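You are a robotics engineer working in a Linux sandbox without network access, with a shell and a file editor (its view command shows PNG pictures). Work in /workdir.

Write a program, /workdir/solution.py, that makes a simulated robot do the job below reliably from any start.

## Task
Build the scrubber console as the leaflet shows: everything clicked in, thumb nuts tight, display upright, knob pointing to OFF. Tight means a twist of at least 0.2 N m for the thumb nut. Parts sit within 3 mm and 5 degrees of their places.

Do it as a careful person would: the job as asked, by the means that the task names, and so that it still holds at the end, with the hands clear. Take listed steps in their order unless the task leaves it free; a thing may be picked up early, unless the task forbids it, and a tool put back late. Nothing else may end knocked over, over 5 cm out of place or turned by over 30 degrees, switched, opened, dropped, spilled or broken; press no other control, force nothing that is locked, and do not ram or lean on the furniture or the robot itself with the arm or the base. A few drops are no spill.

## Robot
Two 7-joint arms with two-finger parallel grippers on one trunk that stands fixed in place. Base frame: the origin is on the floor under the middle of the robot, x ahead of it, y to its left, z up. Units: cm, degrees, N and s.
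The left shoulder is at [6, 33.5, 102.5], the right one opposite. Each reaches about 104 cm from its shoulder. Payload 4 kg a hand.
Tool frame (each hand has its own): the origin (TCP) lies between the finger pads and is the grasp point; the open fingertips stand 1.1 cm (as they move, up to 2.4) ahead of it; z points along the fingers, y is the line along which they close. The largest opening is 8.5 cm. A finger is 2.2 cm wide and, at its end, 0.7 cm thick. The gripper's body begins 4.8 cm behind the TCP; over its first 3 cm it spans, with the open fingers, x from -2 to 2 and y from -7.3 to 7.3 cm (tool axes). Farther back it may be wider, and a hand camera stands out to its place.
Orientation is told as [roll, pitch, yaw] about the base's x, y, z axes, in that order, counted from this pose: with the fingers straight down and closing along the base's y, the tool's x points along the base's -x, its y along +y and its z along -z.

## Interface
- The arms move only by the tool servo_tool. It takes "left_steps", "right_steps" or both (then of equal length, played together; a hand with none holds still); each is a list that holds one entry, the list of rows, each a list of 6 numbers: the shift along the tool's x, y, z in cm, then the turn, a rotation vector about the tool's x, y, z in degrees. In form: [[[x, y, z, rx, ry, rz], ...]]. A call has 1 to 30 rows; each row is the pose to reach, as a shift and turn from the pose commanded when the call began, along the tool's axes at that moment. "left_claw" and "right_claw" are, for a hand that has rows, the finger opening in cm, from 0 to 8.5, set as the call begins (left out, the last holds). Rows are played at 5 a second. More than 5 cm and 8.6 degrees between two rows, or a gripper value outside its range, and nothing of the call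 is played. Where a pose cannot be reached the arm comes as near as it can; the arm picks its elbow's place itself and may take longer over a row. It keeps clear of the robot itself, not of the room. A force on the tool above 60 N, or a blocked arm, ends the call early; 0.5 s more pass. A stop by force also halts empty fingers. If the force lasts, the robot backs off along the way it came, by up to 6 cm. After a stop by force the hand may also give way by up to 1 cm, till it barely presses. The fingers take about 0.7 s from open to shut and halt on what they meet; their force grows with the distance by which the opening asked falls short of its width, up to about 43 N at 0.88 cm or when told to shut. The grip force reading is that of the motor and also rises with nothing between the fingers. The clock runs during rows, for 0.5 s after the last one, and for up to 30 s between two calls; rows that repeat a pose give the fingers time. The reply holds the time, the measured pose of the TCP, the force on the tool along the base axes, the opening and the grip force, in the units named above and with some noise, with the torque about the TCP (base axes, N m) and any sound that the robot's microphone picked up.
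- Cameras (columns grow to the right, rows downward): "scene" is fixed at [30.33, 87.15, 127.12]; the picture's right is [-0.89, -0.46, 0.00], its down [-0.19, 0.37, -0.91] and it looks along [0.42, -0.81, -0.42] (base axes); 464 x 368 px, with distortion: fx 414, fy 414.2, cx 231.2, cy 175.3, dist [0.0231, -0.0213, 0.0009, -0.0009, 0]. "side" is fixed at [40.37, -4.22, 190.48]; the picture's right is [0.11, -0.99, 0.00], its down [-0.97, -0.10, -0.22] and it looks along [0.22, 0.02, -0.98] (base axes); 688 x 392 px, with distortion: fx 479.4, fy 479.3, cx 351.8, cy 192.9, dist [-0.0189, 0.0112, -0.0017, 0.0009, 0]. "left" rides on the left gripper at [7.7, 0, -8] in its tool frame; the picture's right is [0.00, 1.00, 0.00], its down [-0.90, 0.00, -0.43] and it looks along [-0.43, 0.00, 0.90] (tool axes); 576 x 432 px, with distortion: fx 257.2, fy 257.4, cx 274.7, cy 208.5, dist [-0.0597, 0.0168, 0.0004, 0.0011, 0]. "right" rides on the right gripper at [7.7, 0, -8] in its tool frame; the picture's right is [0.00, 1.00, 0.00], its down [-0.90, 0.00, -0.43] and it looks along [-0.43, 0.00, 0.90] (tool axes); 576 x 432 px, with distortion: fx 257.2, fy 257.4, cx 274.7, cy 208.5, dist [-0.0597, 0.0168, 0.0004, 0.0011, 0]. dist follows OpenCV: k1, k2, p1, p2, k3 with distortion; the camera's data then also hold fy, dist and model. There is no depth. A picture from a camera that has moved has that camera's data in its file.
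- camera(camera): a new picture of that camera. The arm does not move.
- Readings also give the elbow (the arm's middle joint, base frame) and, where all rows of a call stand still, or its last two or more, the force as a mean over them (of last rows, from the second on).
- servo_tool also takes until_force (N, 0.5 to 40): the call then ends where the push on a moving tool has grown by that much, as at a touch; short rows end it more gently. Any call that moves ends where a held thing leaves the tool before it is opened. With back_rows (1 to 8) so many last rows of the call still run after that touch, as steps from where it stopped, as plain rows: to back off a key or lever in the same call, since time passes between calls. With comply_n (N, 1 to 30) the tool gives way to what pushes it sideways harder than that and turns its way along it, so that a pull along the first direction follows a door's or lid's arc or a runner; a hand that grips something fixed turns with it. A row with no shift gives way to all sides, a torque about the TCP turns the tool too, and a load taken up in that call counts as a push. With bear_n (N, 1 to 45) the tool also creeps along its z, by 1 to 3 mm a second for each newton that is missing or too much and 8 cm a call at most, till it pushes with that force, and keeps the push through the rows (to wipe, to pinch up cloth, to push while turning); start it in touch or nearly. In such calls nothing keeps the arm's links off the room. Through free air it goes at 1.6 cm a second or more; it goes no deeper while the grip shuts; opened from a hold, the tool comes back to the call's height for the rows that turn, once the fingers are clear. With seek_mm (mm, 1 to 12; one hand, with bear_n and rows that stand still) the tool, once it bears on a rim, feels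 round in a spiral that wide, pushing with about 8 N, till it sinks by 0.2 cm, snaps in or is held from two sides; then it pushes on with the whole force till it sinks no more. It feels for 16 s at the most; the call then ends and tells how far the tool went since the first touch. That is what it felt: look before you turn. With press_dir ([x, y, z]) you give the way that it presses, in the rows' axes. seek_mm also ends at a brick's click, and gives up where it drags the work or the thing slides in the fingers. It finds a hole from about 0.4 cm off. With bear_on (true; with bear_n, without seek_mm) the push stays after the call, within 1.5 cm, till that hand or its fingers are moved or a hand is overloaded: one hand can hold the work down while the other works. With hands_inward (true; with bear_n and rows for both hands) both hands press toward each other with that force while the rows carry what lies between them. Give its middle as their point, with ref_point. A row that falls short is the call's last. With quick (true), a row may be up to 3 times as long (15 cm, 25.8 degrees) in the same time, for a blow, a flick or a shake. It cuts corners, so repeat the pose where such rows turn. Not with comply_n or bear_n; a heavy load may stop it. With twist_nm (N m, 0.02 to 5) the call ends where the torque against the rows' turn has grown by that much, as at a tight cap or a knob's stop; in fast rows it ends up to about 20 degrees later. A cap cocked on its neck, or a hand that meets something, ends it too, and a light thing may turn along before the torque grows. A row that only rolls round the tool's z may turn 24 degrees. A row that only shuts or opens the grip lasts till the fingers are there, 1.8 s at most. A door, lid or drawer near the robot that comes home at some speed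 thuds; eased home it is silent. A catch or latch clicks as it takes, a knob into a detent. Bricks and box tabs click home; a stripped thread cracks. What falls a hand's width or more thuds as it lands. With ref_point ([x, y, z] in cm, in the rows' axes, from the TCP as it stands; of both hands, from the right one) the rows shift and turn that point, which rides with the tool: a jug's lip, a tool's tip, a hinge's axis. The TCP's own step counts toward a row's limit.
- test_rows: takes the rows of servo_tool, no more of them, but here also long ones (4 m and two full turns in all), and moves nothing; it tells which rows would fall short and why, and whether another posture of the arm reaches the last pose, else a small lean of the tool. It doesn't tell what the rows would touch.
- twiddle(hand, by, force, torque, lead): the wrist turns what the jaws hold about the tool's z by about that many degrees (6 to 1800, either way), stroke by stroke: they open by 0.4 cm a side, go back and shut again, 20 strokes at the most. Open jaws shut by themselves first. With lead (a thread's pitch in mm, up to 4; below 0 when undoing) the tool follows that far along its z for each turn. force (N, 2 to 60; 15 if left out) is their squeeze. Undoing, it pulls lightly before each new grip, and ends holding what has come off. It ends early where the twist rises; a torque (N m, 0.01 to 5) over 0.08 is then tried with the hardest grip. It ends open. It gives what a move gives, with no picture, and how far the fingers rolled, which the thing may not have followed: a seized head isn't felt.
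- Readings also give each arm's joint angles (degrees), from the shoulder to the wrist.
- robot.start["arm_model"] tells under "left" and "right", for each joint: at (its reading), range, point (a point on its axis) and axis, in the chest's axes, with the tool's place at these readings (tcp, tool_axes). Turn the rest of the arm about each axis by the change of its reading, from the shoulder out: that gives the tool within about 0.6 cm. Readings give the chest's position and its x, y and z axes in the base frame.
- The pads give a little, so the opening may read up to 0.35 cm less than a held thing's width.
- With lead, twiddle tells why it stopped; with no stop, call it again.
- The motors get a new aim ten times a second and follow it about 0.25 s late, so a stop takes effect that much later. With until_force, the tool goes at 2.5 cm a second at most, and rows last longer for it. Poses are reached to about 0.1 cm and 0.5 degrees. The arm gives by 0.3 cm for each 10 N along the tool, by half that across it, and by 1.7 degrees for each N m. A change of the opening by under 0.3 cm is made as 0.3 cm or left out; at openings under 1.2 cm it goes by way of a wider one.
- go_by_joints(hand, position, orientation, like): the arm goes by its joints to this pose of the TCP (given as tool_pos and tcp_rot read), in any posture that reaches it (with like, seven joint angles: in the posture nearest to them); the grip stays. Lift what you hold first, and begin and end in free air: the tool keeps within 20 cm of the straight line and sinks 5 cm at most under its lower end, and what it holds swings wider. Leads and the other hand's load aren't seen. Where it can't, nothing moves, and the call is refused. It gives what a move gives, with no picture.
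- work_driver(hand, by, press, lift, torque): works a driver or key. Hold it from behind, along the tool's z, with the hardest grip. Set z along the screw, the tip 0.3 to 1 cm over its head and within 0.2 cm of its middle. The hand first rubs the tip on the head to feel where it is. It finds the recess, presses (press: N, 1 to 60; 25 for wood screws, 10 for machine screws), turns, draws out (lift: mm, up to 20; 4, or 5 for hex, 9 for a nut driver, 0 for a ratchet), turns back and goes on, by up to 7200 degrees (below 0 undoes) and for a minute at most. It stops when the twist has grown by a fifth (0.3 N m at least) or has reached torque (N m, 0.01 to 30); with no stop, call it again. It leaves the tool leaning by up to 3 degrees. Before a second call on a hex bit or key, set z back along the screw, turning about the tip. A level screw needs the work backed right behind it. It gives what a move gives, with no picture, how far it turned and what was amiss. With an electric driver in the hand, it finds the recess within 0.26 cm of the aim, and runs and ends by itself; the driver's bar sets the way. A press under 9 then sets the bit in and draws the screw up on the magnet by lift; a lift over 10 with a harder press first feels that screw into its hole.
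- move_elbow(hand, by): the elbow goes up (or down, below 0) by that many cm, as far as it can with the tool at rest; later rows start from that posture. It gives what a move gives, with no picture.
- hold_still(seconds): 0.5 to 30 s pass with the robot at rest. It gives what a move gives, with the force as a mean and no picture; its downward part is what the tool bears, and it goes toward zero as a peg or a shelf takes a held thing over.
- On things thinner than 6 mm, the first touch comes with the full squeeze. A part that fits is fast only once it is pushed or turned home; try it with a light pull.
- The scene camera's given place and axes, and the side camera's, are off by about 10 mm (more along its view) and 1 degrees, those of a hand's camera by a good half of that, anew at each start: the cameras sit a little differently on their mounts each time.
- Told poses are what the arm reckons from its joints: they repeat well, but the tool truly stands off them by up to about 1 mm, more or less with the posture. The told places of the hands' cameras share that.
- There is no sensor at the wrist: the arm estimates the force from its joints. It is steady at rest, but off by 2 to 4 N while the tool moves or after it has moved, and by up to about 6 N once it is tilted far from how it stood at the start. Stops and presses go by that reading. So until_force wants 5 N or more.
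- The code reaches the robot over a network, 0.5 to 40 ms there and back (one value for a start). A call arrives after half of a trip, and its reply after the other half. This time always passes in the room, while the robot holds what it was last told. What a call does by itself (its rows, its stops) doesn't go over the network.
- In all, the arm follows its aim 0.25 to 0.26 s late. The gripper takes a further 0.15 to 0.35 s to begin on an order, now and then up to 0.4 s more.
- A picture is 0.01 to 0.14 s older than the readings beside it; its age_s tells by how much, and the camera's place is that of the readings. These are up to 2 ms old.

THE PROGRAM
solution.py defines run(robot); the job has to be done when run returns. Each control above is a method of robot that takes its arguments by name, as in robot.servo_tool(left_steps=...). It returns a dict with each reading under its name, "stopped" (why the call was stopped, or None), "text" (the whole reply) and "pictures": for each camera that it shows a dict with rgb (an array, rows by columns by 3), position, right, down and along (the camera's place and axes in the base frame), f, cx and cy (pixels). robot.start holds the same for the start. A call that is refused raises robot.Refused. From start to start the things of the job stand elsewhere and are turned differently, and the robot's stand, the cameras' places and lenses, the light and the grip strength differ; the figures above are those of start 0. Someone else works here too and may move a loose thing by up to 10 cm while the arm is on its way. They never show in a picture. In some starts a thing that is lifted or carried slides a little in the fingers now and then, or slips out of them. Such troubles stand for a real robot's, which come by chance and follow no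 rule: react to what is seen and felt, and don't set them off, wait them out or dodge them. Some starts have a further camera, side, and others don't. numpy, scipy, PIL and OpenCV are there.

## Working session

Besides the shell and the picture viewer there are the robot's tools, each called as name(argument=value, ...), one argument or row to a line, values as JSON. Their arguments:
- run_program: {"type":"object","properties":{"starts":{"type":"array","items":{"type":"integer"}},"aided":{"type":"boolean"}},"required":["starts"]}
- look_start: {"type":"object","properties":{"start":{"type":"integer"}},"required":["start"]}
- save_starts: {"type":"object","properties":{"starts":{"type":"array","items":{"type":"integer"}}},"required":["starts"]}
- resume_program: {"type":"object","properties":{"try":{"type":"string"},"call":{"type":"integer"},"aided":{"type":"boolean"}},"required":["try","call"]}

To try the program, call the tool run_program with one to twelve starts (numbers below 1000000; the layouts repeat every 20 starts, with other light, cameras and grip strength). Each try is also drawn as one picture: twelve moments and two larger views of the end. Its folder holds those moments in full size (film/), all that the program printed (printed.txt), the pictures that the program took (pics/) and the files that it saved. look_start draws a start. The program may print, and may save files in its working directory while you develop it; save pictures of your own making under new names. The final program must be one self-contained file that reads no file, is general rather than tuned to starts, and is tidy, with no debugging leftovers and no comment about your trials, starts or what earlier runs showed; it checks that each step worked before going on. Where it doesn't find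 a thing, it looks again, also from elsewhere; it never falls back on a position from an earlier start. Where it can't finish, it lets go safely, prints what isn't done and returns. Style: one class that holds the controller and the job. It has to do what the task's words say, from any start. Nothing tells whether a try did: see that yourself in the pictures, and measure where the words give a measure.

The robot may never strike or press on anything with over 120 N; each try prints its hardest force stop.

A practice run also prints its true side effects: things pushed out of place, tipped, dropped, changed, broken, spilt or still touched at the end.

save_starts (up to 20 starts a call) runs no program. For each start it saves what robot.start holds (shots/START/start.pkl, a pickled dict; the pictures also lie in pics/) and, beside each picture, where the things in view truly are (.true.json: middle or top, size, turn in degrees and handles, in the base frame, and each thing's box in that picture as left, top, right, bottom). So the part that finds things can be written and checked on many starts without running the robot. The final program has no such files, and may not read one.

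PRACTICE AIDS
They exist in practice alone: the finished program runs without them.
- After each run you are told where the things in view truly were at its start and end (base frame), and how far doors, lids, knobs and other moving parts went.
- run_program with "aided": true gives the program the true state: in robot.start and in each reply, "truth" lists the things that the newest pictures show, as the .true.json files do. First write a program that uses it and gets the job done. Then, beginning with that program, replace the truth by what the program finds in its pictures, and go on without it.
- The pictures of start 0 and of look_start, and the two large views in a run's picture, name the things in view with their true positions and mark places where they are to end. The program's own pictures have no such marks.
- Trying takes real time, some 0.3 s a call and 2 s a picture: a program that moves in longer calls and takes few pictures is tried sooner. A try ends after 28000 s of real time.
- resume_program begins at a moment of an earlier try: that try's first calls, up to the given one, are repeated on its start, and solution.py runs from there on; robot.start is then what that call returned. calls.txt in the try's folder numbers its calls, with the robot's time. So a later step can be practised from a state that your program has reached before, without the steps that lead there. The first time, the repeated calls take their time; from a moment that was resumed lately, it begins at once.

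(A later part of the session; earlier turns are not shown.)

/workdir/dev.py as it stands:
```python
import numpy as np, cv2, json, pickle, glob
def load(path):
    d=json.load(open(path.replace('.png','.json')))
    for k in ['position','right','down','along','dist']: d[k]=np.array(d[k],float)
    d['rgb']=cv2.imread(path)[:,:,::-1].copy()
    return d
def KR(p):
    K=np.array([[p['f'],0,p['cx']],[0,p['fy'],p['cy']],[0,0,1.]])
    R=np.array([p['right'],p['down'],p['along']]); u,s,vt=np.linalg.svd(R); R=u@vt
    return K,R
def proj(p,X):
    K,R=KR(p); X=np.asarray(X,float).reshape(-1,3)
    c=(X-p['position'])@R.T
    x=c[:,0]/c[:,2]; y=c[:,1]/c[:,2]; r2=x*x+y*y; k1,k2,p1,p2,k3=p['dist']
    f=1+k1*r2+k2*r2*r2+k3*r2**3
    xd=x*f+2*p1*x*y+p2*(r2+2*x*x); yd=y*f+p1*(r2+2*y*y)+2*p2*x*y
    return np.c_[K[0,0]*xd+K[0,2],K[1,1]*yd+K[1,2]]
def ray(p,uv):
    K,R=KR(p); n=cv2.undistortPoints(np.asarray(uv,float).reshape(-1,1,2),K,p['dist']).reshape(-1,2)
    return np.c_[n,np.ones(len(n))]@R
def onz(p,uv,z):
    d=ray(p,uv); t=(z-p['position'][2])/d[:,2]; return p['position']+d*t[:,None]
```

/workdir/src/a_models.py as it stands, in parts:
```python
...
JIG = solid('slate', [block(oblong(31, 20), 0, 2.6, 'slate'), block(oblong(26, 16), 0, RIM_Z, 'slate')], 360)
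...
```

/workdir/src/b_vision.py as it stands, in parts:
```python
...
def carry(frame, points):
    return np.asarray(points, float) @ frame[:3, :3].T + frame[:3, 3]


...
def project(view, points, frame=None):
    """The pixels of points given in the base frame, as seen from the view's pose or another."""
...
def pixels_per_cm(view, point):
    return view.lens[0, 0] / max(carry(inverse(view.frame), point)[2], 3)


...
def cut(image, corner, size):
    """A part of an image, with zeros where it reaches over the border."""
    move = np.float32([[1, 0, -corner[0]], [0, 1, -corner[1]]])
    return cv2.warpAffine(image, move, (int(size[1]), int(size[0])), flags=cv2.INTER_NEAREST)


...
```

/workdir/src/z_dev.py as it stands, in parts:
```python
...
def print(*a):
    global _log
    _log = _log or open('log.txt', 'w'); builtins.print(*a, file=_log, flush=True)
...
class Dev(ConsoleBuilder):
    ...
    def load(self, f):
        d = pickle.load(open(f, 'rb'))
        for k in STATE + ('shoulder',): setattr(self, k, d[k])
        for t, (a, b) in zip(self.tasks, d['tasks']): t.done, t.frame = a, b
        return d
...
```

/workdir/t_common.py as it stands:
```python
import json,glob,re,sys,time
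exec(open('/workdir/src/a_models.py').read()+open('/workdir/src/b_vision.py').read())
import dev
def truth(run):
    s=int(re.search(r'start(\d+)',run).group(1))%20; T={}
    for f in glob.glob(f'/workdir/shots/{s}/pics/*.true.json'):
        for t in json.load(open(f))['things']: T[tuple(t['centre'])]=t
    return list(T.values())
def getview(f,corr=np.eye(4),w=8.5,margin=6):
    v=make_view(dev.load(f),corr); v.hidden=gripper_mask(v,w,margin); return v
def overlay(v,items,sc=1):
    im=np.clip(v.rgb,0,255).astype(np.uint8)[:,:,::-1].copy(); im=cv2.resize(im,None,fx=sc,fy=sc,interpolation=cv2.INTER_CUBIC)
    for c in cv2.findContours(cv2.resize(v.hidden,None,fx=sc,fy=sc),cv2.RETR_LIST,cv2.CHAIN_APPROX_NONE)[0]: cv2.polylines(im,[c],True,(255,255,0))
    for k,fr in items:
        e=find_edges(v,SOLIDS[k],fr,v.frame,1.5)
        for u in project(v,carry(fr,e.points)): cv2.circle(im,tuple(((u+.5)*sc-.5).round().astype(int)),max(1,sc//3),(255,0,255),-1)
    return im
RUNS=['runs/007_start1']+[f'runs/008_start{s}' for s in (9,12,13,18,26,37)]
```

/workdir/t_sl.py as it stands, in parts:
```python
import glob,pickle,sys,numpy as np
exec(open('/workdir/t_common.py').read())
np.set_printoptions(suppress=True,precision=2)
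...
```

run_program(
  starts=[15,2,3,4,5,6,7,8],
  aided=true,
)

```text
start 15: the program ran to its end; ended at 410 s after 261 calls; force stops 0; side effects: wj co lamp purple on the floor; picture: runs/024_start15/film.png
truly, at the start (base frame, cm): relay board middle [91.3, -30.8, 75.2], turned -68.0 degrees; console fascia middle [83.1, 33.2, 75.0], turned -93.0 degrees; plug-in relay middle [70.6, 22.5, 75.3], turned -77.0 degrees; plug-in relay middle [55.6, 18.1, 75.3], turned -117.0 degrees; cartridge fuse middle [70.1, 35.6, 75.2], turned -90.0 degrees; cartridge fuse middle [71.0, 43.3, 75.2], turned -57.0 degrees; cartridge fuse middle [61.2, 17.5, 75.2], turned -124.0 degrees; thumb nut middle [75.0, -20.5, 74.7], turned -115.0 degrees; thumb nut middle [76.9, -34.4, 74.7], turned -94.0 degrees; push button middle [66.1, -23.6, 75.2], turned -91.0 degrees; push button middle [72.2, -28.3, 75.2], turned -129.0 degrees; push button middle [56.2, -33.7, 75.2], turned -86.0 degrees; signal lens middle [67.1, -19.0, 75.3], turned -81.0 degrees; signal lens middle [60.4, -16.3, 75.3], turned -100.0 degrees; stop button middle [66.4, -35.7, 76.0], turned -119.0 degrees; hour display middle [58.6, -1.3, 75.0], turned -90.0 degrees
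truly, at the end (base frame, cm): relay board middle [76.0, 0.0, 77.1], turned -90.0 degrees; console fascia middle [79.9, 18.9, 79.7], turned -86.0 degrees; plug-in relay middle [74.6, 8.8, 77.9], turned -58.0 degrees; plug-in relay middle [72.4, 11.3, 76.6], turned -80.0 degrees; cartridge fuse middle [73.6, 11.3, 79.1], turned -92.0 degrees; cartridge fuse middle [69.3, 45.1, 75.2], turned 114.0 degrees; cartridge fuse middle [57.1, 2.1, 75.2], turned -24.0 degrees; thumb nut middle [75.1, -20.7, 74.7], turned -115.0 degrees; thumb nut middle [80.9, -39.4, 74.7], turned 114.0 degrees; push button middle [66.1, -23.6, 75.2], turned -91.0 degrees; push button middle [71.0, -18.7, 75.4], turned -99.0 degrees; push button middle [60.6, -27.8, 75.2], turned -85.0 degrees; signal lens middle [66.8, -18.6, 75.3], turned -86.0 degrees; signal lens middle [23.4, -24.2, 1.1], turned -22.0 degrees; stop button middle [74.7, -17.2, 76.4], turned 146.0 degrees; hour display middle [60.2, 2.9, 75.0], turned -66.0 degrees

start 2: the program ran to its end; ended at 460 s after 287 calls; force stops 0; side effects: wj co fuse red on the floor; wj co button blue on the floor; picture: runs/024_start2/film.png
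truly, at the start (base frame, cm): relay board middle [88.0, -31.3, 75.2], turned -65.0 degrees; console fascia middle [72.9, 35.6, 75.0], turned -91.0 degrees; plug-in relay middle [59.2, 14.0, 75.3], turned -102.0 degrees; plug-in relay middle [54.0, 8.3, 75.3], turned -91.0 degrees; cartridge fuse middle [54.7, 25.7, 75.2], turned -95.0 degrees; cartridge fuse middle [55.3, 30.3, 75.2], turned -64.0 degrees; cartridge fuse middle [55.4, 20.6, 75.2], turned -61.0 degrees; thumb nut middle [75.2, -24.6, 74.7], turned -92.0 degrees; thumb nut middle [65.2, -28.2, 74.7], turned -61.0 degrees; push button middle [54.7, -23.8, 75.2], turned -124.0 degrees; push button middle [63.0, -22.9, 75.2], turned -58.0 degrees; push button middle [60.9, -37.0, 75.2], turned -66.0 degrees; signal lens middle [55.9, -14.8, 75.3], turned -111.0 degrees; signal lens middle [63.4, -10.9, 75.3], turned -98.0 degrees; stop button middle [74.6, -39.6, 76.0], turned -70.0 degrees; hour display middle [60.3, 1.6, 75.0], turned -68.0 degrees
truly, at the end (base frame, cm): relay board middle [84.5, -22.1, 76.6], turned -73.0 degrees; console fascia middle [75.9, 0.1, 81.0], turned -90.0 degrees; plug-in relay middle [59.2, 13.9, 75.3], turned -102.0 degrees; plug-in relay middle [61.2, 6.8, 75.3], turned -92.0 degrees; cartridge fuse middle [54.7, 25.7, 75.2], turned -95.0 degrees; cartridge fuse middle [1.1, 26.1, 1.1], turned 178.0 degrees; cartridge fuse middle [64.2, 2.9, 74.7], turned 118.0 degrees; thumb nut middle [71.9, -10.9, 81.5], turned -104.0 degrees; thumb nut middle [74.7, -16.4, 75.2], turned -171.0 degrees; push button middle [58.7, -37.9, 75.2], turned 133.0 degrees; push button middle [-62.7, -31.9, 1.4], turned -146.0 degrees; push button middle [68.9, -12.4, 81.8], turned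 -48.0 degrees; signal lens middle [63.6, -4.5, 75.1], turned -14.0 degrees; signal lens middle [79.0, -8.3, 81.9], turned -90.0 degrees; stop button middle [74.9, -10.0, 82.6], turned -49.0 degrees; hour display middle [75.6, 0.8, 82.8], turned -86.0 degrees

start 3: the program ran to its end; ended at 426 s after 260 calls; force stops 0; side effects: wj co relay1 on the floor; picture: runs/024_start3/film.png
truly, at the start (base frame, cm): relay board middle [82.8, -29.7, 75.2], turned -79.0 degrees; console fascia middle [80.9, 33.8, 75.0], turned -103.0 degrees; plug-in relay middle [60.2, 11.2, 75.3], turned -96.0 degrees; plug-in relay middle [62.0, 18.6, 75.3], turned -96.0 degrees; cartridge fuse middle [63.1, 30.7, 75.2], turned -99.0 degrees; cartridge fuse middle [65.5, 44.5, 75.2], turned -122.0 degrees; cartridge fuse middle [55.6, 27.0, 75.2], turned -55.0 degrees; thumb nut middle [65.7, -22.2, 74.7], turned -56.0 degrees; thumb nut middle [67.0, -29.9, 74.7], turned -68.0 degrees; push button middle [54.2, -21.8, 75.2], turned -68.0 degrees; push button middle [53.4, -14.6, 75.2], turned -84.0 degrees; push button middle [60.6, -35.6, 75.2], turned -121.0 degrees; signal lens middle [60.1, -17.0, 75.3], turned -64.0 degrees; signal lens middle [52.7, -2.8, 75.3], turned -87.0 degrees; stop button middle [70.4, -42.4, 76.0], turned -109.0 degrees; hour display middle [60.2, -0.3, 75.0], turned -92.0 degrees
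truly, at the end (base frame, cm): relay board middle [76.0, 0.0, 77.1], turned -90.0 degrees; console fascia middle [78.8, 22.8, 78.9], turned -97.0 degrees; plug-in relay middle [58.1, 16.0, 75.4], turned -165.0 degrees; plug-in relay middle [63.9, -28.9, 1.4], turned -101.0 degrees; cartridge fuse middle [51.7, 23.2, 74.7], turned 149.0 degrees; cartridge fuse middle [70.4, 20.5, 74.7], turned 51.0 degrees; cartridge fuse middle [71.2, -1.7, 77.6], turned -86.0 degrees; thumb nut middle [65.8, -22.1, 74.7], turned -56.0 degrees; thumb nut middle [69.7, -24.0, 74.7], turned 75.0 degrees; push button middle [54.0, -21.7, 75.2], turned -67.0 degrees; push button middle [59.3, -14.1, 75.2], turned 137.0 degrees; push button middle [56.9, -21.3, 75.4], turned 111.0 degrees; signal lens middle [62.9, -20.2, 75.3], turned 145.0 degrees; signal lens middle [55.8, 3.3, 75.3], turned 126.0 degrees; stop button middle [70.3, -36.6, 75.6], turned 134.0 degrees; hour display middle [65.0, -0.4, 75.0], turned -90.0 degrees

start 4: the program ran to its end; ended at 417 s after 262 calls; force stops 0; side effects: wj co button green on the floor; wj co button blue on the floor; picture: runs/024_start4/film.png
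truly, at the start (base frame, cm): relay board middle [84.0, -29.9, 75.2], turned -75.0 degrees; console fascia middle [75.3, 36.1, 75.0], turned -92.0 degrees; plug-in relay middle [59.0, 12.3, 75.3], turned -106.0 degrees; plug-in relay middle [57.9, 18.2, 75.3], turned -105.0 degrees; cartridge fuse middle [56.0, 27.4, 75.2], turned -103.0 degrees; cartridge fuse middle [55.4, 31.5, 75.2], turned -49.0 degrees; cartridge fuse middle [60.2, 30.8, 75.2], turned -93.0 degrees; thumb nut middle [66.0, -19.1, 74.7], turned -58.0 degrees; thumb nut middle [67.7, -27.8, 74.7], turned -82.0 degrees; push button middle [60.9, -30.8, 75.2], turned -96.0 degrees; push button middle [63.1, -25.0, 75.2], turned -92.0 degrees; push button middle [71.2, -33.6, 75.2], turned -100.0 degrees; signal lens middle [55.0, -15.5, 75.3], turned -117.0 degrees; signal lens middle [56.5, -4.4, 75.3], turned -89.0 degrees; stop button middle [68.5, -41.6, 76.0], turned -78.0 degrees; hour display middle [57.3, 3.4, 75.0], turned -58.0 degrees
truly, at the end (base frame, cm): relay board middle [80.5, -20.8, 78.6], turned -91.0 degrees; console fascia middle [76.0, -0.1, 81.0], turned -90.0 degrees; plug-in relay middle [68.3, 9.2, 81.9], turned -105.0 degrees; plug-in relay middle [57.9, 18.2, 75.3], turned -105.0 degrees; cartridge fuse middle [56.0, 27.4, 75.2], turned -103.0 degrees; cartridge fuse middle [60.2, 22.6, 75.2], turned -47.0 degrees; cartridge fuse middle [64.2, 19.9, 75.2], turned -101.0 degrees; thumb nut middle [71.4, -31.5, 74.7], turned 124.0 degrees; thumb nut middle [76.1, 9.3, 81.3], turned -59.0 degrees; push button middle [1.9, 41.5, 1.4], turned 114.0 degrees; push button middle [19.5, -13.3, 1.4], turned 171.0 degrees; push button middle [70.9, -34.6, 75.2], turned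 -96.0 degrees; signal lens middle [60.4, -3.7, 75.1], turned 2.0 degrees; signal lens middle [81.6, -6.7, 81.7], turned 124.0 degrees; stop button middle [71.2, -17.3, 75.6], turned -25.0 degrees; hour display middle [70.8, 1.3, 82.1], turned -80.0 degrees

start 5: the program ran to its end; ended at 417 s after 261 calls; force stops 0; side effects: none; picture: runs/024_start5/film.png
truly, at the start (base frame, cm): relay board middle [82.1, -33.7, 75.2], turned -110.0 degrees; console fascia middle [76.9, 32.4, 75.0], turned -104.0 degrees; plug-in relay middle [60.7, 12.9, 75.3], turned -79.0 degrees; plug-in relay middle [55.6, 18.1, 75.3], turned -100.0 degrees; cartridge fuse middle [61.9, 34.6, 75.2], turned -100.0 degrees; cartridge fuse middle [62.9, 30.4, 75.2], turned -91.0 degrees; cartridge fuse middle [61.5, 24.7, 75.2], turned -122.0 degrees; thumb nut middle [69.3, -19.2, 74.7], turned -110.0 degrees; thumb nut middle [71.4, -25.2, 74.7], turned -80.0 degrees; push button middle [55.0, -25.7, 75.2], turned -86.0 degrees; push button middle [61.3, -26.2, 75.2], turned -58.0 degrees; push button middle [54.5, -33.8, 75.2], turned -123.0 degrees; signal lens middle [56.6, -16.2, 75.3], turned -85.0 degrees; signal lens middle [59.6, -7.7, 75.3], turned -114.0 degrees; stop button middle [69.2, -38.5, 76.0], turned -58.0 degrees; hour display middle [57.5, 1.2, 75.0], turned -95.0 degrees
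truly, at the end (base frame, cm): relay board middle [76.0, 0.0, 77.1], turned -90.0 degrees; console fascia middle [75.8, 18.5, 79.8], turned -101.0 degrees; plug-in relay middle [76.6, 6.1, 78.5], turned -91.0 degrees; plug-in relay middle [73.3, 10.8, 76.6], turned 10.0 degrees; cartridge fuse middle [65.8, 28.3, 74.7], turned -107.0 degrees; cartridge fuse middle [67.4, 16.7, 75.2], turned 25.0 degrees; cartridge fuse middle [72.7, 3.1, 77.7], turned -90.0 degrees; thumb nut middle [71.6, -9.7, 76.2], turned -106.0 degrees; thumb nut middle [71.4, -25.2, 74.7], turned -80.0 degrees; push button middle [55.0, -25.7, 75.2], turned -86.0 degrees; push button middle [73.7, -19.5, 75.5], turned 147.0 degrees; push button middle [58.1, -18.3, 75.4], turned 153.0 degrees; signal lens middle [56.6, -16.2, 75.3], turned -85.0 degrees; signal lens middle [66.8, -7.9, 76.1], turned -127.0 degrees; stop button middle [70.5, -29.7, 76.1], turned -45.0 degrees; hour display middle [63.0, 2.0, 75.0], turned -106.0 degrees

start 6: the program ran to its end; ended at 454 s after 284 calls; force stops 0; side effects: none; picture: runs/024_start6/film.png
truly, at the start (base frame, cm): relay board middle [82.1, -29.3, 75.2], turned -125.0 degrees; console fascia middle [73.1, 33.8, 75.0], turned -87.0 degrees; plug-in relay middle [57.8, 9.8, 75.3], turned -88.0 degrees; plug-in relay middle [56.1, 20.6, 75.3], turned -105.0 degrees; cartridge fuse middle [59.1, 32.4, 75.2], turned -69.0 degrees; cartridge fuse middle [58.4, 39.3, 75.2], turned -90.0 degrees; cartridge fuse middle [63.4, 16.0, 75.2], turned -82.0 degrees; thumb nut middle [65.7, -21.5, 74.7], turned -81.0 degrees; thumb nut middle [64.9, -31.0, 74.7], turned -96.0 degrees; push button middle [57.1, -30.8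, 75.2], turned -76.0 degrees; push button middle [58.7, -25.1, 75.2], turned -87.0 degrees; push button middle [55.4, -37.5, 75.2], turned -88.0 degrees; signal lens middle [61.6, -17.0, 75.3], turned -91.0 degrees; signal lens middle [55.1, -4.1, 75.3], turned -94.0 degrees; stop button middle [66.3, -38.1, 76.0], turned -88.0 degrees; hour display middle [60.6, -1.9, 75.0], turned -82.0 degrees
truly, at the end (base frame, cm): relay board middle [82.1, -29.3, 75.2], turned -125.0 degrees; console fascia middle [76.0, -0.1, 81.0], turned -90.0 degrees; plug-in relay middle [62.9, 8.8, 75.3], turned -89.0 degrees; plug-in relay middle [56.1, 20.6, 75.3], turned -105.0 degrees; cartridge fuse middle [59.0, 32.3, 75.2], turned -68.0 degrees; cartridge fuse middle [68.1, 35.9, 74.7], turned 149.0 degrees; cartridge fuse middle [54.6, 11.8, 74.7], turned -58.0 degrees; thumb nut middle [73.2, -16.3, 74.9], turned 162.0 degrees; thumb nut middle [71.6, -7.1, 81.3], turned -71.0 degrees; push button middle [62.0, -17.5, 75.2], turned 36.0 degrees; push button middle [62.8, -1.0, 75.2], turned 111.0 degrees; push button middle [51.1, -18.4, 75.2], turned -52.0 degrees; signal lens middle [65.5, 18.6, 75.1], turned -115.0 degrees; signal lens middle [65.1, -3.7, 75.1], turned 165.0 degrees; stop button middle [71.0, -20.5, 76.0], turned 30.0 degrees; hour display middle [81.0, -0.1, 80.7], turned -90.0 degrees

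start 7: the program ran to its end; ended at 436 s after 270 calls; force stops 0; side effects: none; picture: runs/024_start7/film.png
truly, at the start (base frame, cm): relay board middle [82.9, -29.4, 75.2], turned -102.0 degrees; console fascia middle [74.9, 33.1, 75.0], turned -86.0 degrees; plug-in relay middle [60.2, 10.3, 75.3], turned -97.0 degrees; plug-in relay middle [61.9, 20.7, 75.3], turned -95.0 degrees; cartridge fuse middle [62.1, 29.9, 75.2], turned -96.0 degrees; cartridge fuse middle [53.5, 35.6, 75.2], turned -81.0 degrees; cartridge fuse middle [55.3, 18.1, 75.2], turned -90.0 degrees; thumb nut middle [72.9, -27.5, 74.7], turned -87.0 degrees; thumb nut middle [67.4, -18.9, 74.7], turned -100.0 degrees; push button middle [66.2, -30.4, 75.2], turned -89.0 degrees; push button middle [60.8, -27.7, 75.2], turned -115.0 degrees; push button middle [63.6, -36.7, 75.2], turned -54.0 degrees; signal lens middle [55.6, -8.3, 75.3], turned -88.0 degrees; signal lens middle [61.8, -1.1, 75.3], turned -108.0 degrees; stop button middle [70.8, -40.1, 76.0], turned -118.0 degrees; hour display middle [56.4, 1.6, 75.0], turned -94.0 degrees
truly, at the end (base frame, cm): relay board middle [76.0, -0.1, 77.1], turned -90.0 degrees; console fascia middle [75.9, 23.9, 78.7], turned -88.0 degrees; plug-in relay middle [72.8, 10.3, 77.1], turned 101.0 degrees; plug-in relay middle [81.7, 5.4, 77.6], turned 0.0 degrees; cartridge fuse middle [59.8, 20.1, 75.1], turned -69.0 degrees; cartridge fuse middle [56.6, 24.0, 75.2], turned 140.0 degrees; cartridge fuse middle [71.9, -3.9, 78.4], turned -90.0 degrees; thumb nut middle [74.6, -26.8, 74.7], turned 77.0 degrees; thumb nut middle [67.4, -18.9, 74.7], turned -100.0 degrees; push button middle [66.2, -30.4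, 75.2], turned -89.0 degrees; push button middle [66.6, -24.5, 75.2], turned 166.0 degrees; push button middle [59.0, -7.6, 75.4], turned -120.0 degrees; signal lens middle [55.6, -8.3, 75.3], turned -88.0 degrees; signal lens middle [71.6, 2.4, 77.4], turned 90.0 degrees; stop button middle [75.2, -33.8, 75.6], turned -12.0 degrees; hour display middle [60.4, -0.3, 75.0], turned -77.0 degrees

start 8: the program ran to its end; ended at 467 s after 287 calls; force stops 0; side effects: wj co knob on the floor; picture: runs/024_start8/film.png
truly, at the start (base frame, cm): relay board middle [81.3, -31.8, 75.2], turned -104.0 degrees; console fascia middle [79.1, 34.5, 75.0], turned -71.0 degrees; plug-in relay middle [59.9, 13.4, 75.3], turned -85.0 degrees; plug-in relay middle [54.6, 14.7, 75.3], turned -86.0 degrees; cartridge fuse middle [59.9, 32.6, 75.2], turned -56.0 degrees; cartridge fuse middle [64.1, 29.2, 75.2], turned -106.0 degrees; cartridge fuse middle [64.2, 22.8, 75.2], turned -56.0 degrees; thumb nut middle [65.8, -19.9, 74.7], turned -98.0 degrees; thumb nut middle [65.5, -30.9, 74.7], turned -69.0 degrees; push button middle [54.8, -19.0, 75.2], turned -118.0 degrees; push button middle [60.3, -29.3, 75.2], turned -65.0 degrees; push button middle [58.6, -36.5, 75.2], turned -75.0 degrees; signal lens middle [70.2, -20.8, 75.3], turned -75.0 degrees; signal lens middle [57.0, -8.9, 75.3], turned -85.0 degrees; stop button middle [68.4, -39.8, 76.0], turned -63.0 degrees; hour display middle [59.8, 2.8, 75.0], turned -104.0 degrees
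truly, at the end (base frame, cm): relay board middle [79.8, -22.5, 76.6], turned -96.0 degrees; console fascia middle [76.1, 0.0, 81.0], turned -90.0 degrees; plug-in relay middle [56.2, 11.3, 75.3], turned -115.0 degrees; plug-in relay middle [51.3, 14.9, 75.3], turned -168.0 degrees; cartridge fuse middle [59.9, 32.6, 75.2], turned -56.0 degrees; cartridge fuse middle [66.6, 21.3, 75.2], turned -112.0 degrees; cartridge fuse middle [70.2, 23.9, 75.2], turned 16.0 degrees; thumb nut middle [69.5, -20.1, 75.0], turned -66.0 degrees; thumb nut middle [67.2, -20.5, 74.7], turned -126.0 degrees; push button middle [63.6, 13.5, 75.4], turned 141.0 degrees; push button middle [59.4, -7.9, 75.2], turned 137.0 degrees; push button middle [67.2, -29.9, 75.2], turned 108.0 degrees; signal lens middle [70.6, -23.4, 75.0], turned -19.0 degrees; signal lens middle [69.8, -8.3, 81.9], turned -96.0 degrees; stop button middle [58.2, -20.7, 76.0], turned -90.0 degrees; hour display middle [94.5, -4.3, 75.0], turned -74.0 degrees
```

```bash
cd /workdir; for s in 15 2 3 4 5 6 7 8; do echo "-- $s"; grep -hE "DROP|failed|LOST" runs/024_start$s/log.txt | sed -E 's/ +/ /g; s/\[ /[/g' | cut -c1-130; done; grep -h "out of reach" runs/024_start15/log.txt | cut -c1-250 | head -5
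```

```text
-- 15
DROP relay from [55.54 17.97 74. ] at [69.37 10.06 88.24] -> [([72.6, 10.6, 76.6], 169.0, 90)]
DROP relay from [70.62 22.47 74. ] at [72.59 9.86 88.19] -> [([74.6, 8.7, 77.9], -58.0, 26)]
DROP yellow fuse from [61.18 17.41 74. ] at [64.53 10.64 88.24] -> [([62.6, 2.9, 75.2], -76.0, 180)]
DROP red fuse from [71.04 43.26 74. ] at [70.73 41. 88.2 ] -> [([69.3, 45.1, 75.2], 114.0, 180)]
DROP green fuse from [70.07 35.52 74. ] at [73.96 14.66 88.19] -> [([73.6, 11.2, 79.1], -92.0, 90)]
DROP nut from [76.86 -34.39 74. ] at [76.3 -33.18 87.65] -> [([80.9, -39.4, 74.7], 114.0, 180)]
DROP purple lens from [60.51 -16.32 74. ] at [63.34 -15.22 88.5 ] -> [([28.8, -14.7, 3.6], -69.0, 150)]
DROP display from [58.4 -1.3 74. ] at [59.92 -0.71 88.24] -> [([60.2, 2.9, 75.0], -66.0, 0)]
DROP white button from [56.29 -33.78 74. ] at [57.65 -31.17 88.48] -> [([60.6, -27.8, 75.2], -85.0, 0)]
DROP blue button from [72.31 -28.34 74. ] at [72.17 -21.97 88.48] -> [([71.1, -19.3, 75.4], -49.0, 72)]
DROP knob from [72.03 -42.66 74. ] at [71.95 -37.49 87.53] -> []
DROP stop button from [66.45 -35.79 74. ] at [67.99 -29.8 89.56] -> [([74.7, -17.2, 76.4], 146.0, 151)]
DROP fascia from [83.14 33.13 74. ] at [80.77 22.11 87.65] -> [([79.9, 18.9, 79.7], -86.0, 22)]
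-- 2
DROP nut from [75.2 -24.68 74. ] at [75.08 -16.36 87.51] -> [([71.9, -11.0, 81.5], -104.0, 175)]
DROP nut from [65.2 -28.28 74. ] at [68.27 -23.8 87.43] -> [([74.7, -16.4, 75.2], -171.0, 159)]
DROP purple lens from [63.5 -10.87 74. ] at [76.4 -8.83 88.51] -> [([79.0, -8.4, 81.9], -91.0, 0)]
DROP orange lens from [56.02 -14.9 74. ] at [57.93 -12.9 88.66] -> [([63.6, -4.5, 75.1], -14.0, 90)]
DROP display from [60.38 1.52 74. ] at [71.13 1.16 88.12] -> [([75.6, 0.8, 82.8], -86.0, 0)]
DROP white button from [60.87 -37.06 74. ] at [67.71 -15.74 88.53] -> [([68.8, -12.4, 81.8], -48.0, 0)]
DROP blue button from [63.02 -22.96 74. ] at [64.47 -18.42 88.45] -> [([-56.2, -37.3, 1.5], 122.0, 87)]
DROP green button from [54.75 -23.87 74. ] at [55.35 -22.27 88.48] -> [([58.7, -37.9, 75.2], 133.0, 180)]
DROP knob from [67.44 -38.76 74. ] at [68.41 -31.59 87.55] -> []
DROP stop button from [74.62 -39.63 74. ] at [74.9 -16.27 89.42] -> [([74.9, -10.1, 82.6], -49.0, 0)]
DROP relay from [54. 8.36 74. ] at [56.61 8.06 88.07] -> [([61.2, 6.9, 75.3], -92.0, 0)]
DROP yellow fuse from [55.38 20.6 74. ] at [55.07 19.37 88.46] -> [([64.2, 2.9, 74.7], 118.0, 90)]
DROP red fuse from [55.28 30.27 74. ] at [56.55 26.93 88.11] -> [([1.1, 26.1, 1.1], 178.0, 90)]
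DROP board from [88.05 -31.37 74. ] at [85.03 -25.34 87.84] -> [([84.5, -22.1, 76.6], -73.0, 9)]
-- 3
DROP relay from [60.18 11.22 74. ] at [61.4 10.83 88.27] -> [([58.1, 16.0, 75.4], -165.0, 90)]
DROP relay from [62.02 18.64 74. ] at [64.12 15.9 88.22] -> [([55.4, -23.5, 3.2], 10.0, 48)]
DROP yellow fuse from [55.57 26.88 74. ] at [67.75 3.77 88.16] -> [([71.2, -1.7, 77.6], -86.0, 0)]
DROP red fuse from [65.46 44.49 74. ] at [70.6 18.82 88.24] -> [([69.7, 20.8, 74.7], 47.0, 90)]
DROP green fuse from [63.08 30.71 74. ] at [63.76 27.84 88.35] -> [([51.7, 23.2, 74.7], 149.0, 90)]
DROP nut from [66.9 -29.99 74. ] at [67.19 -26.5 87.45] -> [([70.0, -24.5, 74.7], 69.0, 180)]
DROP purple lens from [52.72 -2.86 74. ] at [55.31 -3.52 88.44] -> [([55.8, 3.3, 75.3], 126.0, 180)]
DROP display from [60.27 -0.34 74. ] at [60.96 -0.82 88.23] -> [([65.0, -0.4, 75.0], -90.0, 0)]
DROP white button from [60.66 -35.65 74. ] at [62.28 -31.12 88.53] -> [([56.9, -21.3, 75.4], 111.0, 73)]
DROP blue button from [53.44 -14.62 74. ] at [53.94 -14.17 88.4 ] -> [([59.3, -14.1, 75.2], 137.0, 180)]
DROP knob from [66.02 -48.72 74. ] at [66.41 -45.61 87.41] -> []
DROP stop button from [70.41 -42.44 74. ] at [70.9 -37.96 89.53] -> [([70.3, -36.6, 75.6], 134.0, 72)]
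DROP fascia from [80.89 33.86 74.01] at [79.62 25.16 87.77] -> [([78.8, 22.8, 78.9], -97.0, 18)]
-- 4
DROP nut from [67.76 -27.8 74. ] at [74.97 5.33 87.67] -> [([76.1, 9.2, 81.3], -59.0, 0)]
DROP nut from [66.07 -19. 74. ] at [70.78 -15.49 87.52] -> [([71.4, -31.3, 75.5], 139.0, 119)]
DROP purple lens from [56.58 -4.3 74. ] at [78.21 -7.64 88.4 ] -> [([81.8, -8.1, 81.5], -100.0, 54)]
DROP orange lens from [55.15 -15.36 74. ] at [56.86 -13.52 88.63] -> [([60.5, -3.6, 75.1], -24.0, 90)]
DROP display from [57.32 3.52 74. ] at [69.92 2.2 88.19] -> [([70.7, 1.3, 82.1], -81.0, 68)]
take failed the fingers met something
DROP blue button from [63.24 -24.92 74. ] at [69.26 -3.55 88.48] -> [([37.8, -15.9, 11.0], -87.0, 96)]
DROP green button from [61.04 -30.78 74. ] at [62.48 -24.52 88.64] -> [([10.4, 41.6, 1.4], -105.0, 75)]
DROP knob from [59.82 -46.63 74. ] at [69.05 -17.15 87.43] -> []
DROP stop button from [68.67 -41.56 74. ] at [71.89 -21.15 89.61] -> [([71.2, -17.3, 75.6], -25.0, 72)]
DROP relay from [59.1 12.45 74. ] at [62.28 11.23 88.2 ] -> [([68.3, 9.2, 81.9], -105.0, 0)]
DROP yellow fuse from [60.16 30.93 74. ] at [60.42 27.55 88.19] -> [([64.2, 19.9, 75.2], -101.0, 0)]
DROP red fuse from [55.34 31.7 74. ] at [56.79 28.32 88.21] -> [([60.2, 22.6, 75.2], -47.0, 0)]
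DROP board from [84.14 -29.85 74. ] at [81.95 -22.84 88.08] -> [([80.5, -20.8, 78.6], -91.0, 23)]
-- 5
DROP relay from [60.81 13.02 74. ] at [73.11 7.56 88.16] -> [([76.5, 5.8, 78.5], -88.0, 0)]
DROP relay from [55.68 18.23 74. ] at [68.57 8.87 88.17] -> [([73.3, 10.8, 76.6], 10.0, 90)]
DROP yellow fuse from [61.62 24.78 74. ] at [66.52 11.11 88.34] -> [([72.7, 3.0, 77.7], -86.0, 90)]
DROP red fuse from [62.92 30.51 74. ] at [65.97 21.42 88.27] -> [([67.4, 16.7, 75.2], 25.0, 111)]
DROP green fuse from [61.98 34.77 74. ] at [62.06 32.91 88.25] -> [([66.4, 28.0, 75.1], -112.0, 73)]
DROP nut from [69.17 -19.27 74. ] at [69.43 -17.43 87.6 ] -> [([71.6, -9.7, 76.2], -106.0, 29)]
DROP purple lens from [59.61 -7.66 74. ] at [61.18 -7.77 88.52] -> [([66.8, -7.9, 76.1], -127.0, 0)]
DROP display from [57.56 1.38 74. ] at [57.84 2.03 88.17] -> [([63.0, 2.0, 75.0], -106.0, 0)]
DROP white button from [54.71 -33.71 74. ] at [54.63 -33.18 88.58] -> [([73.7, -19.5, 75.5], 147.0, 90)]
take failed it is not found
DROP knob from [63.12 -34.95 74. ] at [64.19 -31.63 87.52] -> []
DROP stop button from [69.22 -38.52 74. ] at [69.55 -36.78 89.64] -> [([70.5, -29.7, 76.1], -45.0, 0)]
DROP fascia from [76.99 32.53 74.02] at [76.72 23.98 87.83] -> [([75.8, 18.5, 79.8], -101.0, 22)]
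-- 6
DROP nut from [64.85 -31. 74. ] at [70.15 -10.69 87.43] -> [([71.6, -7.1, 81.3], -71.0, 0)]
DROP nut from [65.7 -21.49 74. ] at [69.16 -18.31 87.51] -> [([73.0, -16.8, 75.0], 161.0, 38)]
DROP purple lens from [55.12 -4.09 74. ] at [63.71 -5.45 88.51] -> [([63.7, -2.8, 75.0], 134.0, 90)]
DROP orange lens from [61.59 -16.94 74. ] at [68.06 -8.55 88.49] -> [([65.1, 8.4, 75.0], 40.0, 86)]
DROP display from [60.37 -1.78 74. ] at [78.24 0.45 88.67] -> [([81.0, -0.1, 80.7], -90.0, 0)]
DROP white button from [55.46 -37.47 74. ] at [64.69 -18.71 88.41] -> [([51.1, -18.4, 75.2], -52.0, 0)]
DROP blue button from [58.66 -25.06 74. ] at [66.48 -6.97 88.48] -> [([62.8, -1.0, 75.2], 111.0, 180)]
DROP green button from [57.07 -30.74 74. ] at [61.22 -18.85 88.43] -> [([62.0, -17.5, 75.2], 36.0, 180)]
DROP knob from [60.65 -39.52 74. ] at [67.38 -20.92 87.54] -> []
DROP stop button from [66.25 -38.09 74. ] at [67.3 -33.97 89.65] -> [([71.0, -20.5, 76.0], 30.0, 180)]
DROP relay from [57.73 9.83 74. ] at [57.95 9.78 88.13] -> [([62.9, 8.8, 75.3], -89.0, 0)]
DROP yellow fuse from [62.81 20.55 74. ] at [63.6 15.93 88.17] -> [([54.6, 11.8, 74.7], -58.0, 90)]
DROP red fuse from [58.34 39.32 74. ] at [58. 39.22 88.27] -> [([68.1, 35.9, 74.7], 149.0, 90)]
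take failed the fingers did not get hold of it
-- 7
DROP relay from [60.22 10.44 74. ] at [70.06 7.65 88.14] -> [([73.3, 7.0, 78.5], -97.0, 0)]
DROP relay from [61.89 20.82 74. ] at [71.15 8.29 88.01] -> [([73.1, 10.2, 77.3], 101.0, 121)]
DROP yellow fuse from [55.26 18.14 74. ] at [67.11 1.97 88.21] -> [([71.9, -3.9, 78.4], -90.0, 0)]
DROP red fuse from [53.38 35.63 74. ] at [57.58 27.33 88.2 ] -> [([61.0, 21.7, 75.2], -84.0, 0)]
DROP green fuse from [62.02 30. 74. ] at [65.9 20.67 88.16] -> [([59.8, 20.1, 75.1], -69.0, 90)]
DROP nut from [72.93 -27.61 74. ] at [73.11 -21.03 87.62] -> [([74.6, -27.0, 74.7], 77.0, 180)]
DROP purple lens from [61.93 -1.1 74. ] at [61.84 -1.17 88.54] -> [([71.6, 2.6, 77.5], -40.0, 90)]
DROP display from [56.3 1.6 74. ] at [60.32 2.05 88.17] -> [([60.4, -0.3, 75.0], -78.0, 180)]
DROP white button from [63.66 -36.75 74. ] at [64.83 -31.75 88.41] -> [([59.0, -7.6, 75.4], -120.0, 72)]
DROP blue button from [60.86 -27.76 74. ] at [61.84 -24.8 88.43] -> [([66.6, -24.5, 75.2], 166.0, 180)]
DROP knob from [66.93 -48.59 74. ] at [67.15 -46.25 87.55] -> []
DROP stop button from [70.81 -40.16 74. ] at [71.07 -37.95 89.44] -> [([75.2, -33.8, 75.6], -12.0, 72)]
DROP fascia from [74.79 33.19 74.02] at [75.16 28.17 87.71] -> [([75.9, 23.9, 78.7], -88.0, 17)]
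-- 8
DROP nut from [65.48 -30.95 74. ] at [68.33 -18.61 87.58] -> [([68.0, -21.0, 75.0], -131.0, 38)]
DROP nut from [65.57 -19.97 74. ] at [75.57 -12.33 87.53] -> [([69.4, -20.1, 75.0], -67.0, 38)]
DROP purple lens from [57.11 -8.89 74. ] at [63.94 -8.78 88.44] -> [([70.4, -23.7, 75.1], -3.0, 90)]
take failed the fingers did not get hold of it
DROP display from [59.81 2.83 74. ] at [75.98 1.29 88.09] -> [([94.5, -4.3, 75.0], -74.0, 0)]
DROP white button from [58.63 -36.51 74. ] at [63.21 -25.28 88.45] -> [([67.2, -29.9, 75.2], 108.0, 180)]
DROP blue button from [60.34 -29.32 74. ] at [64.77 -15.95 88.38] -> [([59.4, -7.9, 75.2], 137.0, 180)]
DROP green button from [54.87 -19.04 74. ] at [60.29 -9.61 88.47] -> [([65.0, 12.7, 75.4], 96.0, 72)]
DROP knob from [61.28 -42.07 74. ] at [62.19 -39. 87.54] -> []
DROP stop button from [68.51 -39.91 74. ] at [71.42 -22.86 89.5 ] -> [([58.2, -20.7, 76.0], -90.0, 180)]
DROP relay from [59.82 13.41 74. ] at [60.63 13.05 88.16] -> [([56.2, 11.3, 75.3], -115.0, 0)]
DROP yellow fuse from [64.24 22.77 74. ] at [63.79 20.82 88.15] -> [([70.2, 23.9, 75.2], 16.0, 0)]
DROP red fuse from [64.11 29.23 74. ] at [64.18 28.06 88.27] -> [([66.6, 21.3, 75.2], -112.0, 0)]
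DROP board from [81.29 -31.87 74. ] at [80.75 -30.01 88.06] -> [([79.8, -22.5, 76.6], -96.0, 9)]
```

```bash
cd /workdir && for f in runs/0*/log.txt; do if grep -q "left the tool\|left the fingers" $f; then echo "-- $f"; grep -B3 -A1 -m2 "left the tool" $f | grep -v "^      rel" | sed -E 's/ +/ /g; s/M\[[^]]*\] //' | cut -c1-230; fi; done | head -70
```

```text
-- runs/012_start0/log.txt
 #38 75.5 r 8r {'until_force': 8} -> [84.02, -31.45, 77.61] F[1.0, -2.1, -0.5] w4.42 
 #39 77.3 r 1r {'claw': 0.0} -> [84.02, -31.45, 77.65] F[-1.4, -0.6, 3.7] w3.39 
 #40 78.7 r 4r {} -> [84.02, -31.46, 79.09] F[1.8, -1.5, -2.1] w3.39 
 #41 79.8 r 15r {} -> [83.18, -27.87, 88.18] F[0.1, -0.1, -1.3] w2.37 ['stopped in row 4 (right hand): the held thing left the tool; the commanded pose is now the measured one']
-- runs/013_start0/log.txt
 #38 75.5 r 8r {'until_force': 8} -> [83.95, -31.49, 77.53] F[1.2, -1.9, -0.2] w4.42 
 #39 77.3 r 1r {'claw': 0.0} -> [83.97, -31.47, 77.54] F[-0.8, -2.1, 3.3] w3.39 
 #40 78.5 r 3r {} -> [83.93, -31.43, 78.96] F[0.3, -3.7, -2.4] w3.39 
 #41 80.0 r 14r {} -> [82.38, -25.36, 87.96] F[0.6, -3.7, 2.4] w0.0 ['stopped in row 4 (right hand): the held thing left the tool; the commanded pose is now the measured one']
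the right hand was stopped on its way: stopped in row 4 (right hand): the held thing left the tool; the commanded pose is now the measured one
 #42 81.4 r 1r {'claw': 4.42} -> [82.37, -25.39, 87.93] F[0.4, -3.5, 2.6] w4.42 
-- runs/015_start9/log.txt
 #135 233.7 l 8r {'until_force': 8} -> [54.33, 36.43, 77.64] F[0.4, 0.2, 0.7] w3.2 
 #136 234.8 l 1r {'claw': 0.0} -> [54.33, 36.43, 77.64] F[0.2, 0.3, 1.0] w2.21 
 #137 236.2 l 4r {} -> [54.34, 36.41, 79.2] F[-1.0, 0.9, 0.1] w2.21 
 #138 238.8 l 17r {} -> [70.34, 4.98, 87.96] F[-0.7, 1.0, 0.0] w0.0 ['stopped in row 11 : the held thing left the tool']
the left hand was stopped on its way: stopped in row 11 (left hand): the held thing left the tool; the commanded pose is now the measured one
 #139 240.1 l 1r {'claw': 3.2} -> [70.33, 4.99, 88.0] F[-0.1, 0.5, -0.3] w3.2 
-- runs/016_start1/log.txt
 #204 357.4 r 1r {'claw': 2.5} -> [76.44, 10.59, 84.7] F[3.0, 0.0, -1.5] w2.69 
 #205 359.7 r 10r {'twist_nm': 0.45} -> [76.03, 11.25, 84.76] F[1.5, -0.8, -0.9] w3.36 ['stopped in row 10 : the held thing left the tool']
-- runs/023_start10/log.txt
sight fascia mid [75.91 0.18 82.81] yaw -89.9 lean 0.3 moved [-0.03 0.05 -0.01] share 0.10 true [([75.7, 0.5, 82.5], -87.0, 2)] seat off [0. 0. 0.]
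 #166 265.5 l 3r {} -> [76.0, 0.05, 85.28] F[-0.3, -1.0, 4.7] w3.92 
 #167 266.5 l 16r {'until_force': 6} -> [76.03, 0.03, 84.59] F[0.3, -1.9, 0.7] w2.11 ['stopped in row 4 : the held thing left the tool']
The fascia: it has left the fingers.
-- runs/023_start14/log.txt
 #159 254.0 l 6r {'until_force': 8} -> [87.0, 33.32, 77.3] F[1.9, 1.8, -0.2] w5.2 
 #160 256.0 l 1r {'claw': 0.0} -> [87.04, 33.3, 77.39] F[1.5, 1.7, 1.6] w4.16 
 #161 257.3 l 4r {} -> [86.99, 33.3, 78.77] F[1.7, 1.5, -5.4] w4.16 
 #162 260.0 l 14r {} -> [77.56, 5.19, 87.93] F[-0.4, 4.0, -2.6] w0.0 ['stopped in row 10 : the held thing left the tool']
The fascia: it has left the fingers.
-- runs/023_start5/log.txt
 #196 313.2 r 7r {'until_force': 8} -> [71.25, -25.18, 77.09] F[-1.2, 1.2, 0.0] w3.74 
 #197 314.6 r 1r {'claw': 0.0} -> [71.24, -25.18, 77.09] F[-0.9, 1.0, -0.2] w2.69 
 #198 315.9 r 4r {} -> [71.21, -25.16, 78.65] F[0.9, 1.5, -1.1] w2.69 
 #199 317.6 r 10r {} -> [74.05, -18.13, 87.63] F[-0.8, 1.0, -0.7] w0.0 ['heard: thud', 'stopped in row 6 : the held thing left the tool']
The nut: it has left the fingers.
-- runs/023_start7/log.txt
 #38 75.0 r 8r {'until_force': 8} -> [82.6, -29.38, 77.56] F[0.3, -1.7, -2.3] w4.44 
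 #39 76.7 r 1r {'claw': 0.0} -> [82.6, -29.39, 77.6] F[-0.6, -1.0, -3.0] w3.4 
 #40 77.8 r 3r {} -> [82.62, -29.41, 79.06] F[-0.5, -1.6, -3.6] w3.4 
 #41 79.3 r 14r {} -> [82.09, -26.82, 88.16] F[0.2, -1.6, -0.9] w0.0 ['stopped in row 4 : the held thing left the tool']
The board: it has left the fingers.
```

```bash
cd /workdir && python - <<'E'
import pickle,glob,cv2,numpy as np,re
exec(open('t_common.py').read())
ims=[]
for f in sorted(glob.glob('runs/024_*/snap_*.pkl')):
    d=pickle.load(open(f,'rb'))
    if d['what']!='near': continue
    v=Record(rgb=d['rgb'].astype(np.float32),frame=d['frame'],lens=d['lens'],dist=d['dist'])
    c,yaw,tilt=d['at']
    if d['kind'] in('board','fascia'): continue
    u=project(v,c)[0]; r=int(3.3*pixels_per_cm(v,c)*(1.7 if d['kind']=='display' else 1))
    im=cv2.resize(cut(v.rgb,(u-r).astype(int),(2*r,2*r)),(110,110),interpolation=cv2.INTER_CUBIC)
    im=np.clip(im,0,255).astype(np.uint8)[:,:,::-1].copy(); cv2.putText(im,f'{tilt} z{c[2]}',(1,10),0,.35,(0,255,255))
    ims.append((d['kind'].split()[-1] if d['kind']!='stop button' else 'stop',tilt,f,im))
ims.sort(key=lambda a:a[:3])
sel=[i for i in ims if i[1]>5]
print(len(ims),len(sel))
L=[i[3] for i in sel]
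while len(L)%14: L.append(L[0]*0)
cv2.imwrite('v/rest.png',np.vstack([np.hstack(L[i:i+14]) for i in range(0,len(L),14)]))
E
```

```text
166 110
```

View /workdir/v/rest.png

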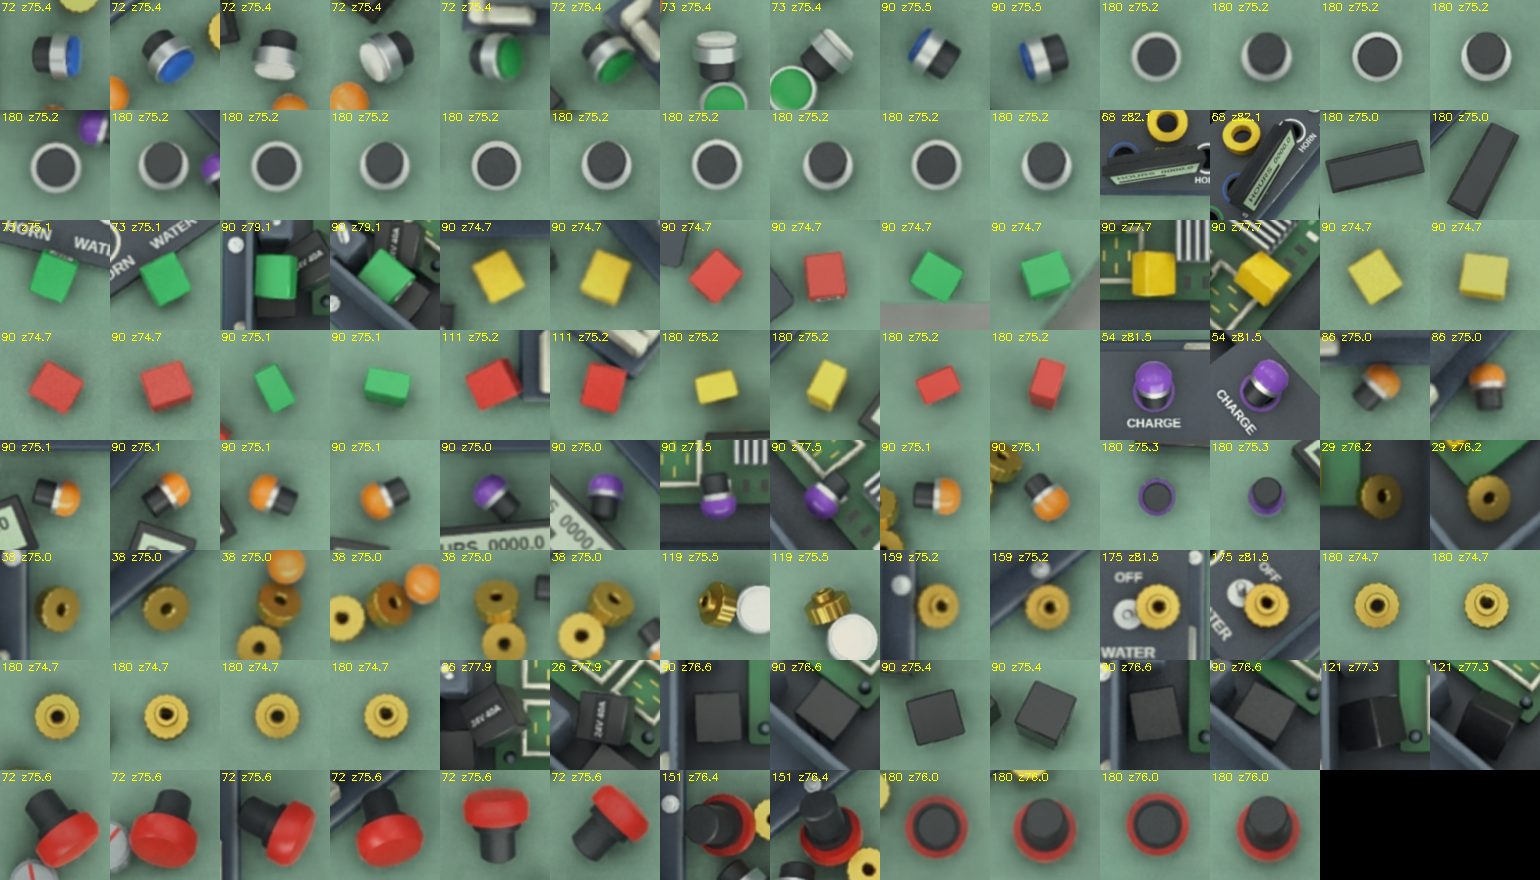

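```bash
cd /workdir
python - <<'E'
import pickle,glob,cv2,numpy as np,re
exec(open('/workdir/t_common.py').read())
# ortho views of the jig
fs=sorted(glob.glob('runs/024_start2/pics/*_left.png'))
d=pickle.load(open(sorted(glob.glob('runs/024_start2/state_*.pkl'))[0],'rb'))
st=min(glob.glob('runs/024_start2/state_*.pkl'),key=lambda f:int(re.findall(r'\d+',f)[-1])); d=pickle.load(open(st,'rb'))
ims=[]
for f in (fs[3],fs[5]):
    v=getview(f,d['mount']['left'])
    im=cv2.resize(np.clip(v.rgb,0,255).astype(np.uint8)[:,:,::-1],None,fx=1.3,fy=1.3,interpolation=cv2.INTER_CUBIC).copy()
    for b in JIG.blocks[:1]:
        for P in (b.foot,b.top): cv2.polylines(im,[(project(v,carry(d['housing']['left'],P[:4]))*1.3).astype(int)],True,(0,255,255))
    ims.append(im)
a=np.hstack(ims)
b=cv2.imread('shots/2/pics/000_side.png') if glob.glob('shots/2/pics/000_side.png') else cv2.imread('start0/pics/000_side.png')
c=cv2.imread(sorted(glob.glob('runs/024_start2/film/*'))[3]); print(c.shape, sorted(glob.glob('runs/024_start2/film/*')))
c=cv2.resize(c,(a.shape[1]-b.shape[1],int(c.shape[0]*(a.shape[1]-b.shape[1])/c.shape[1])))
H=max(b.shape[0],c.shape[0]); pad=lambda i:cv2.copyMakeBorder(i,0,H-i.shape[0],0,0,0)
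cv2.imwrite('v/jig.png',np.vstack([a,np.hstack([pad(b),pad(c)])]))
E
```

```text
(400, 640, 3) ['runs/024_start2/film/00_0s.png', 'runs/024_start2/film/01_26s.png', 'runs/024_start2/film/02_65s.png', 'runs/024_start2/film/03_93s.png', 'runs/024_start2/film/04_117s.png', 'runs/024_start2/film/05_159s.png', 'runs/024_start2/film/06_192s.png', 'runs/024_start2/film/07_270s.png', 'runs/024_start2/film/08_310s.png', 'runs/024_start2/film/09_354s.png', 'runs/024_start2/film/10_431s.png', 'runs/024_start2/film/11_460s.png']
```

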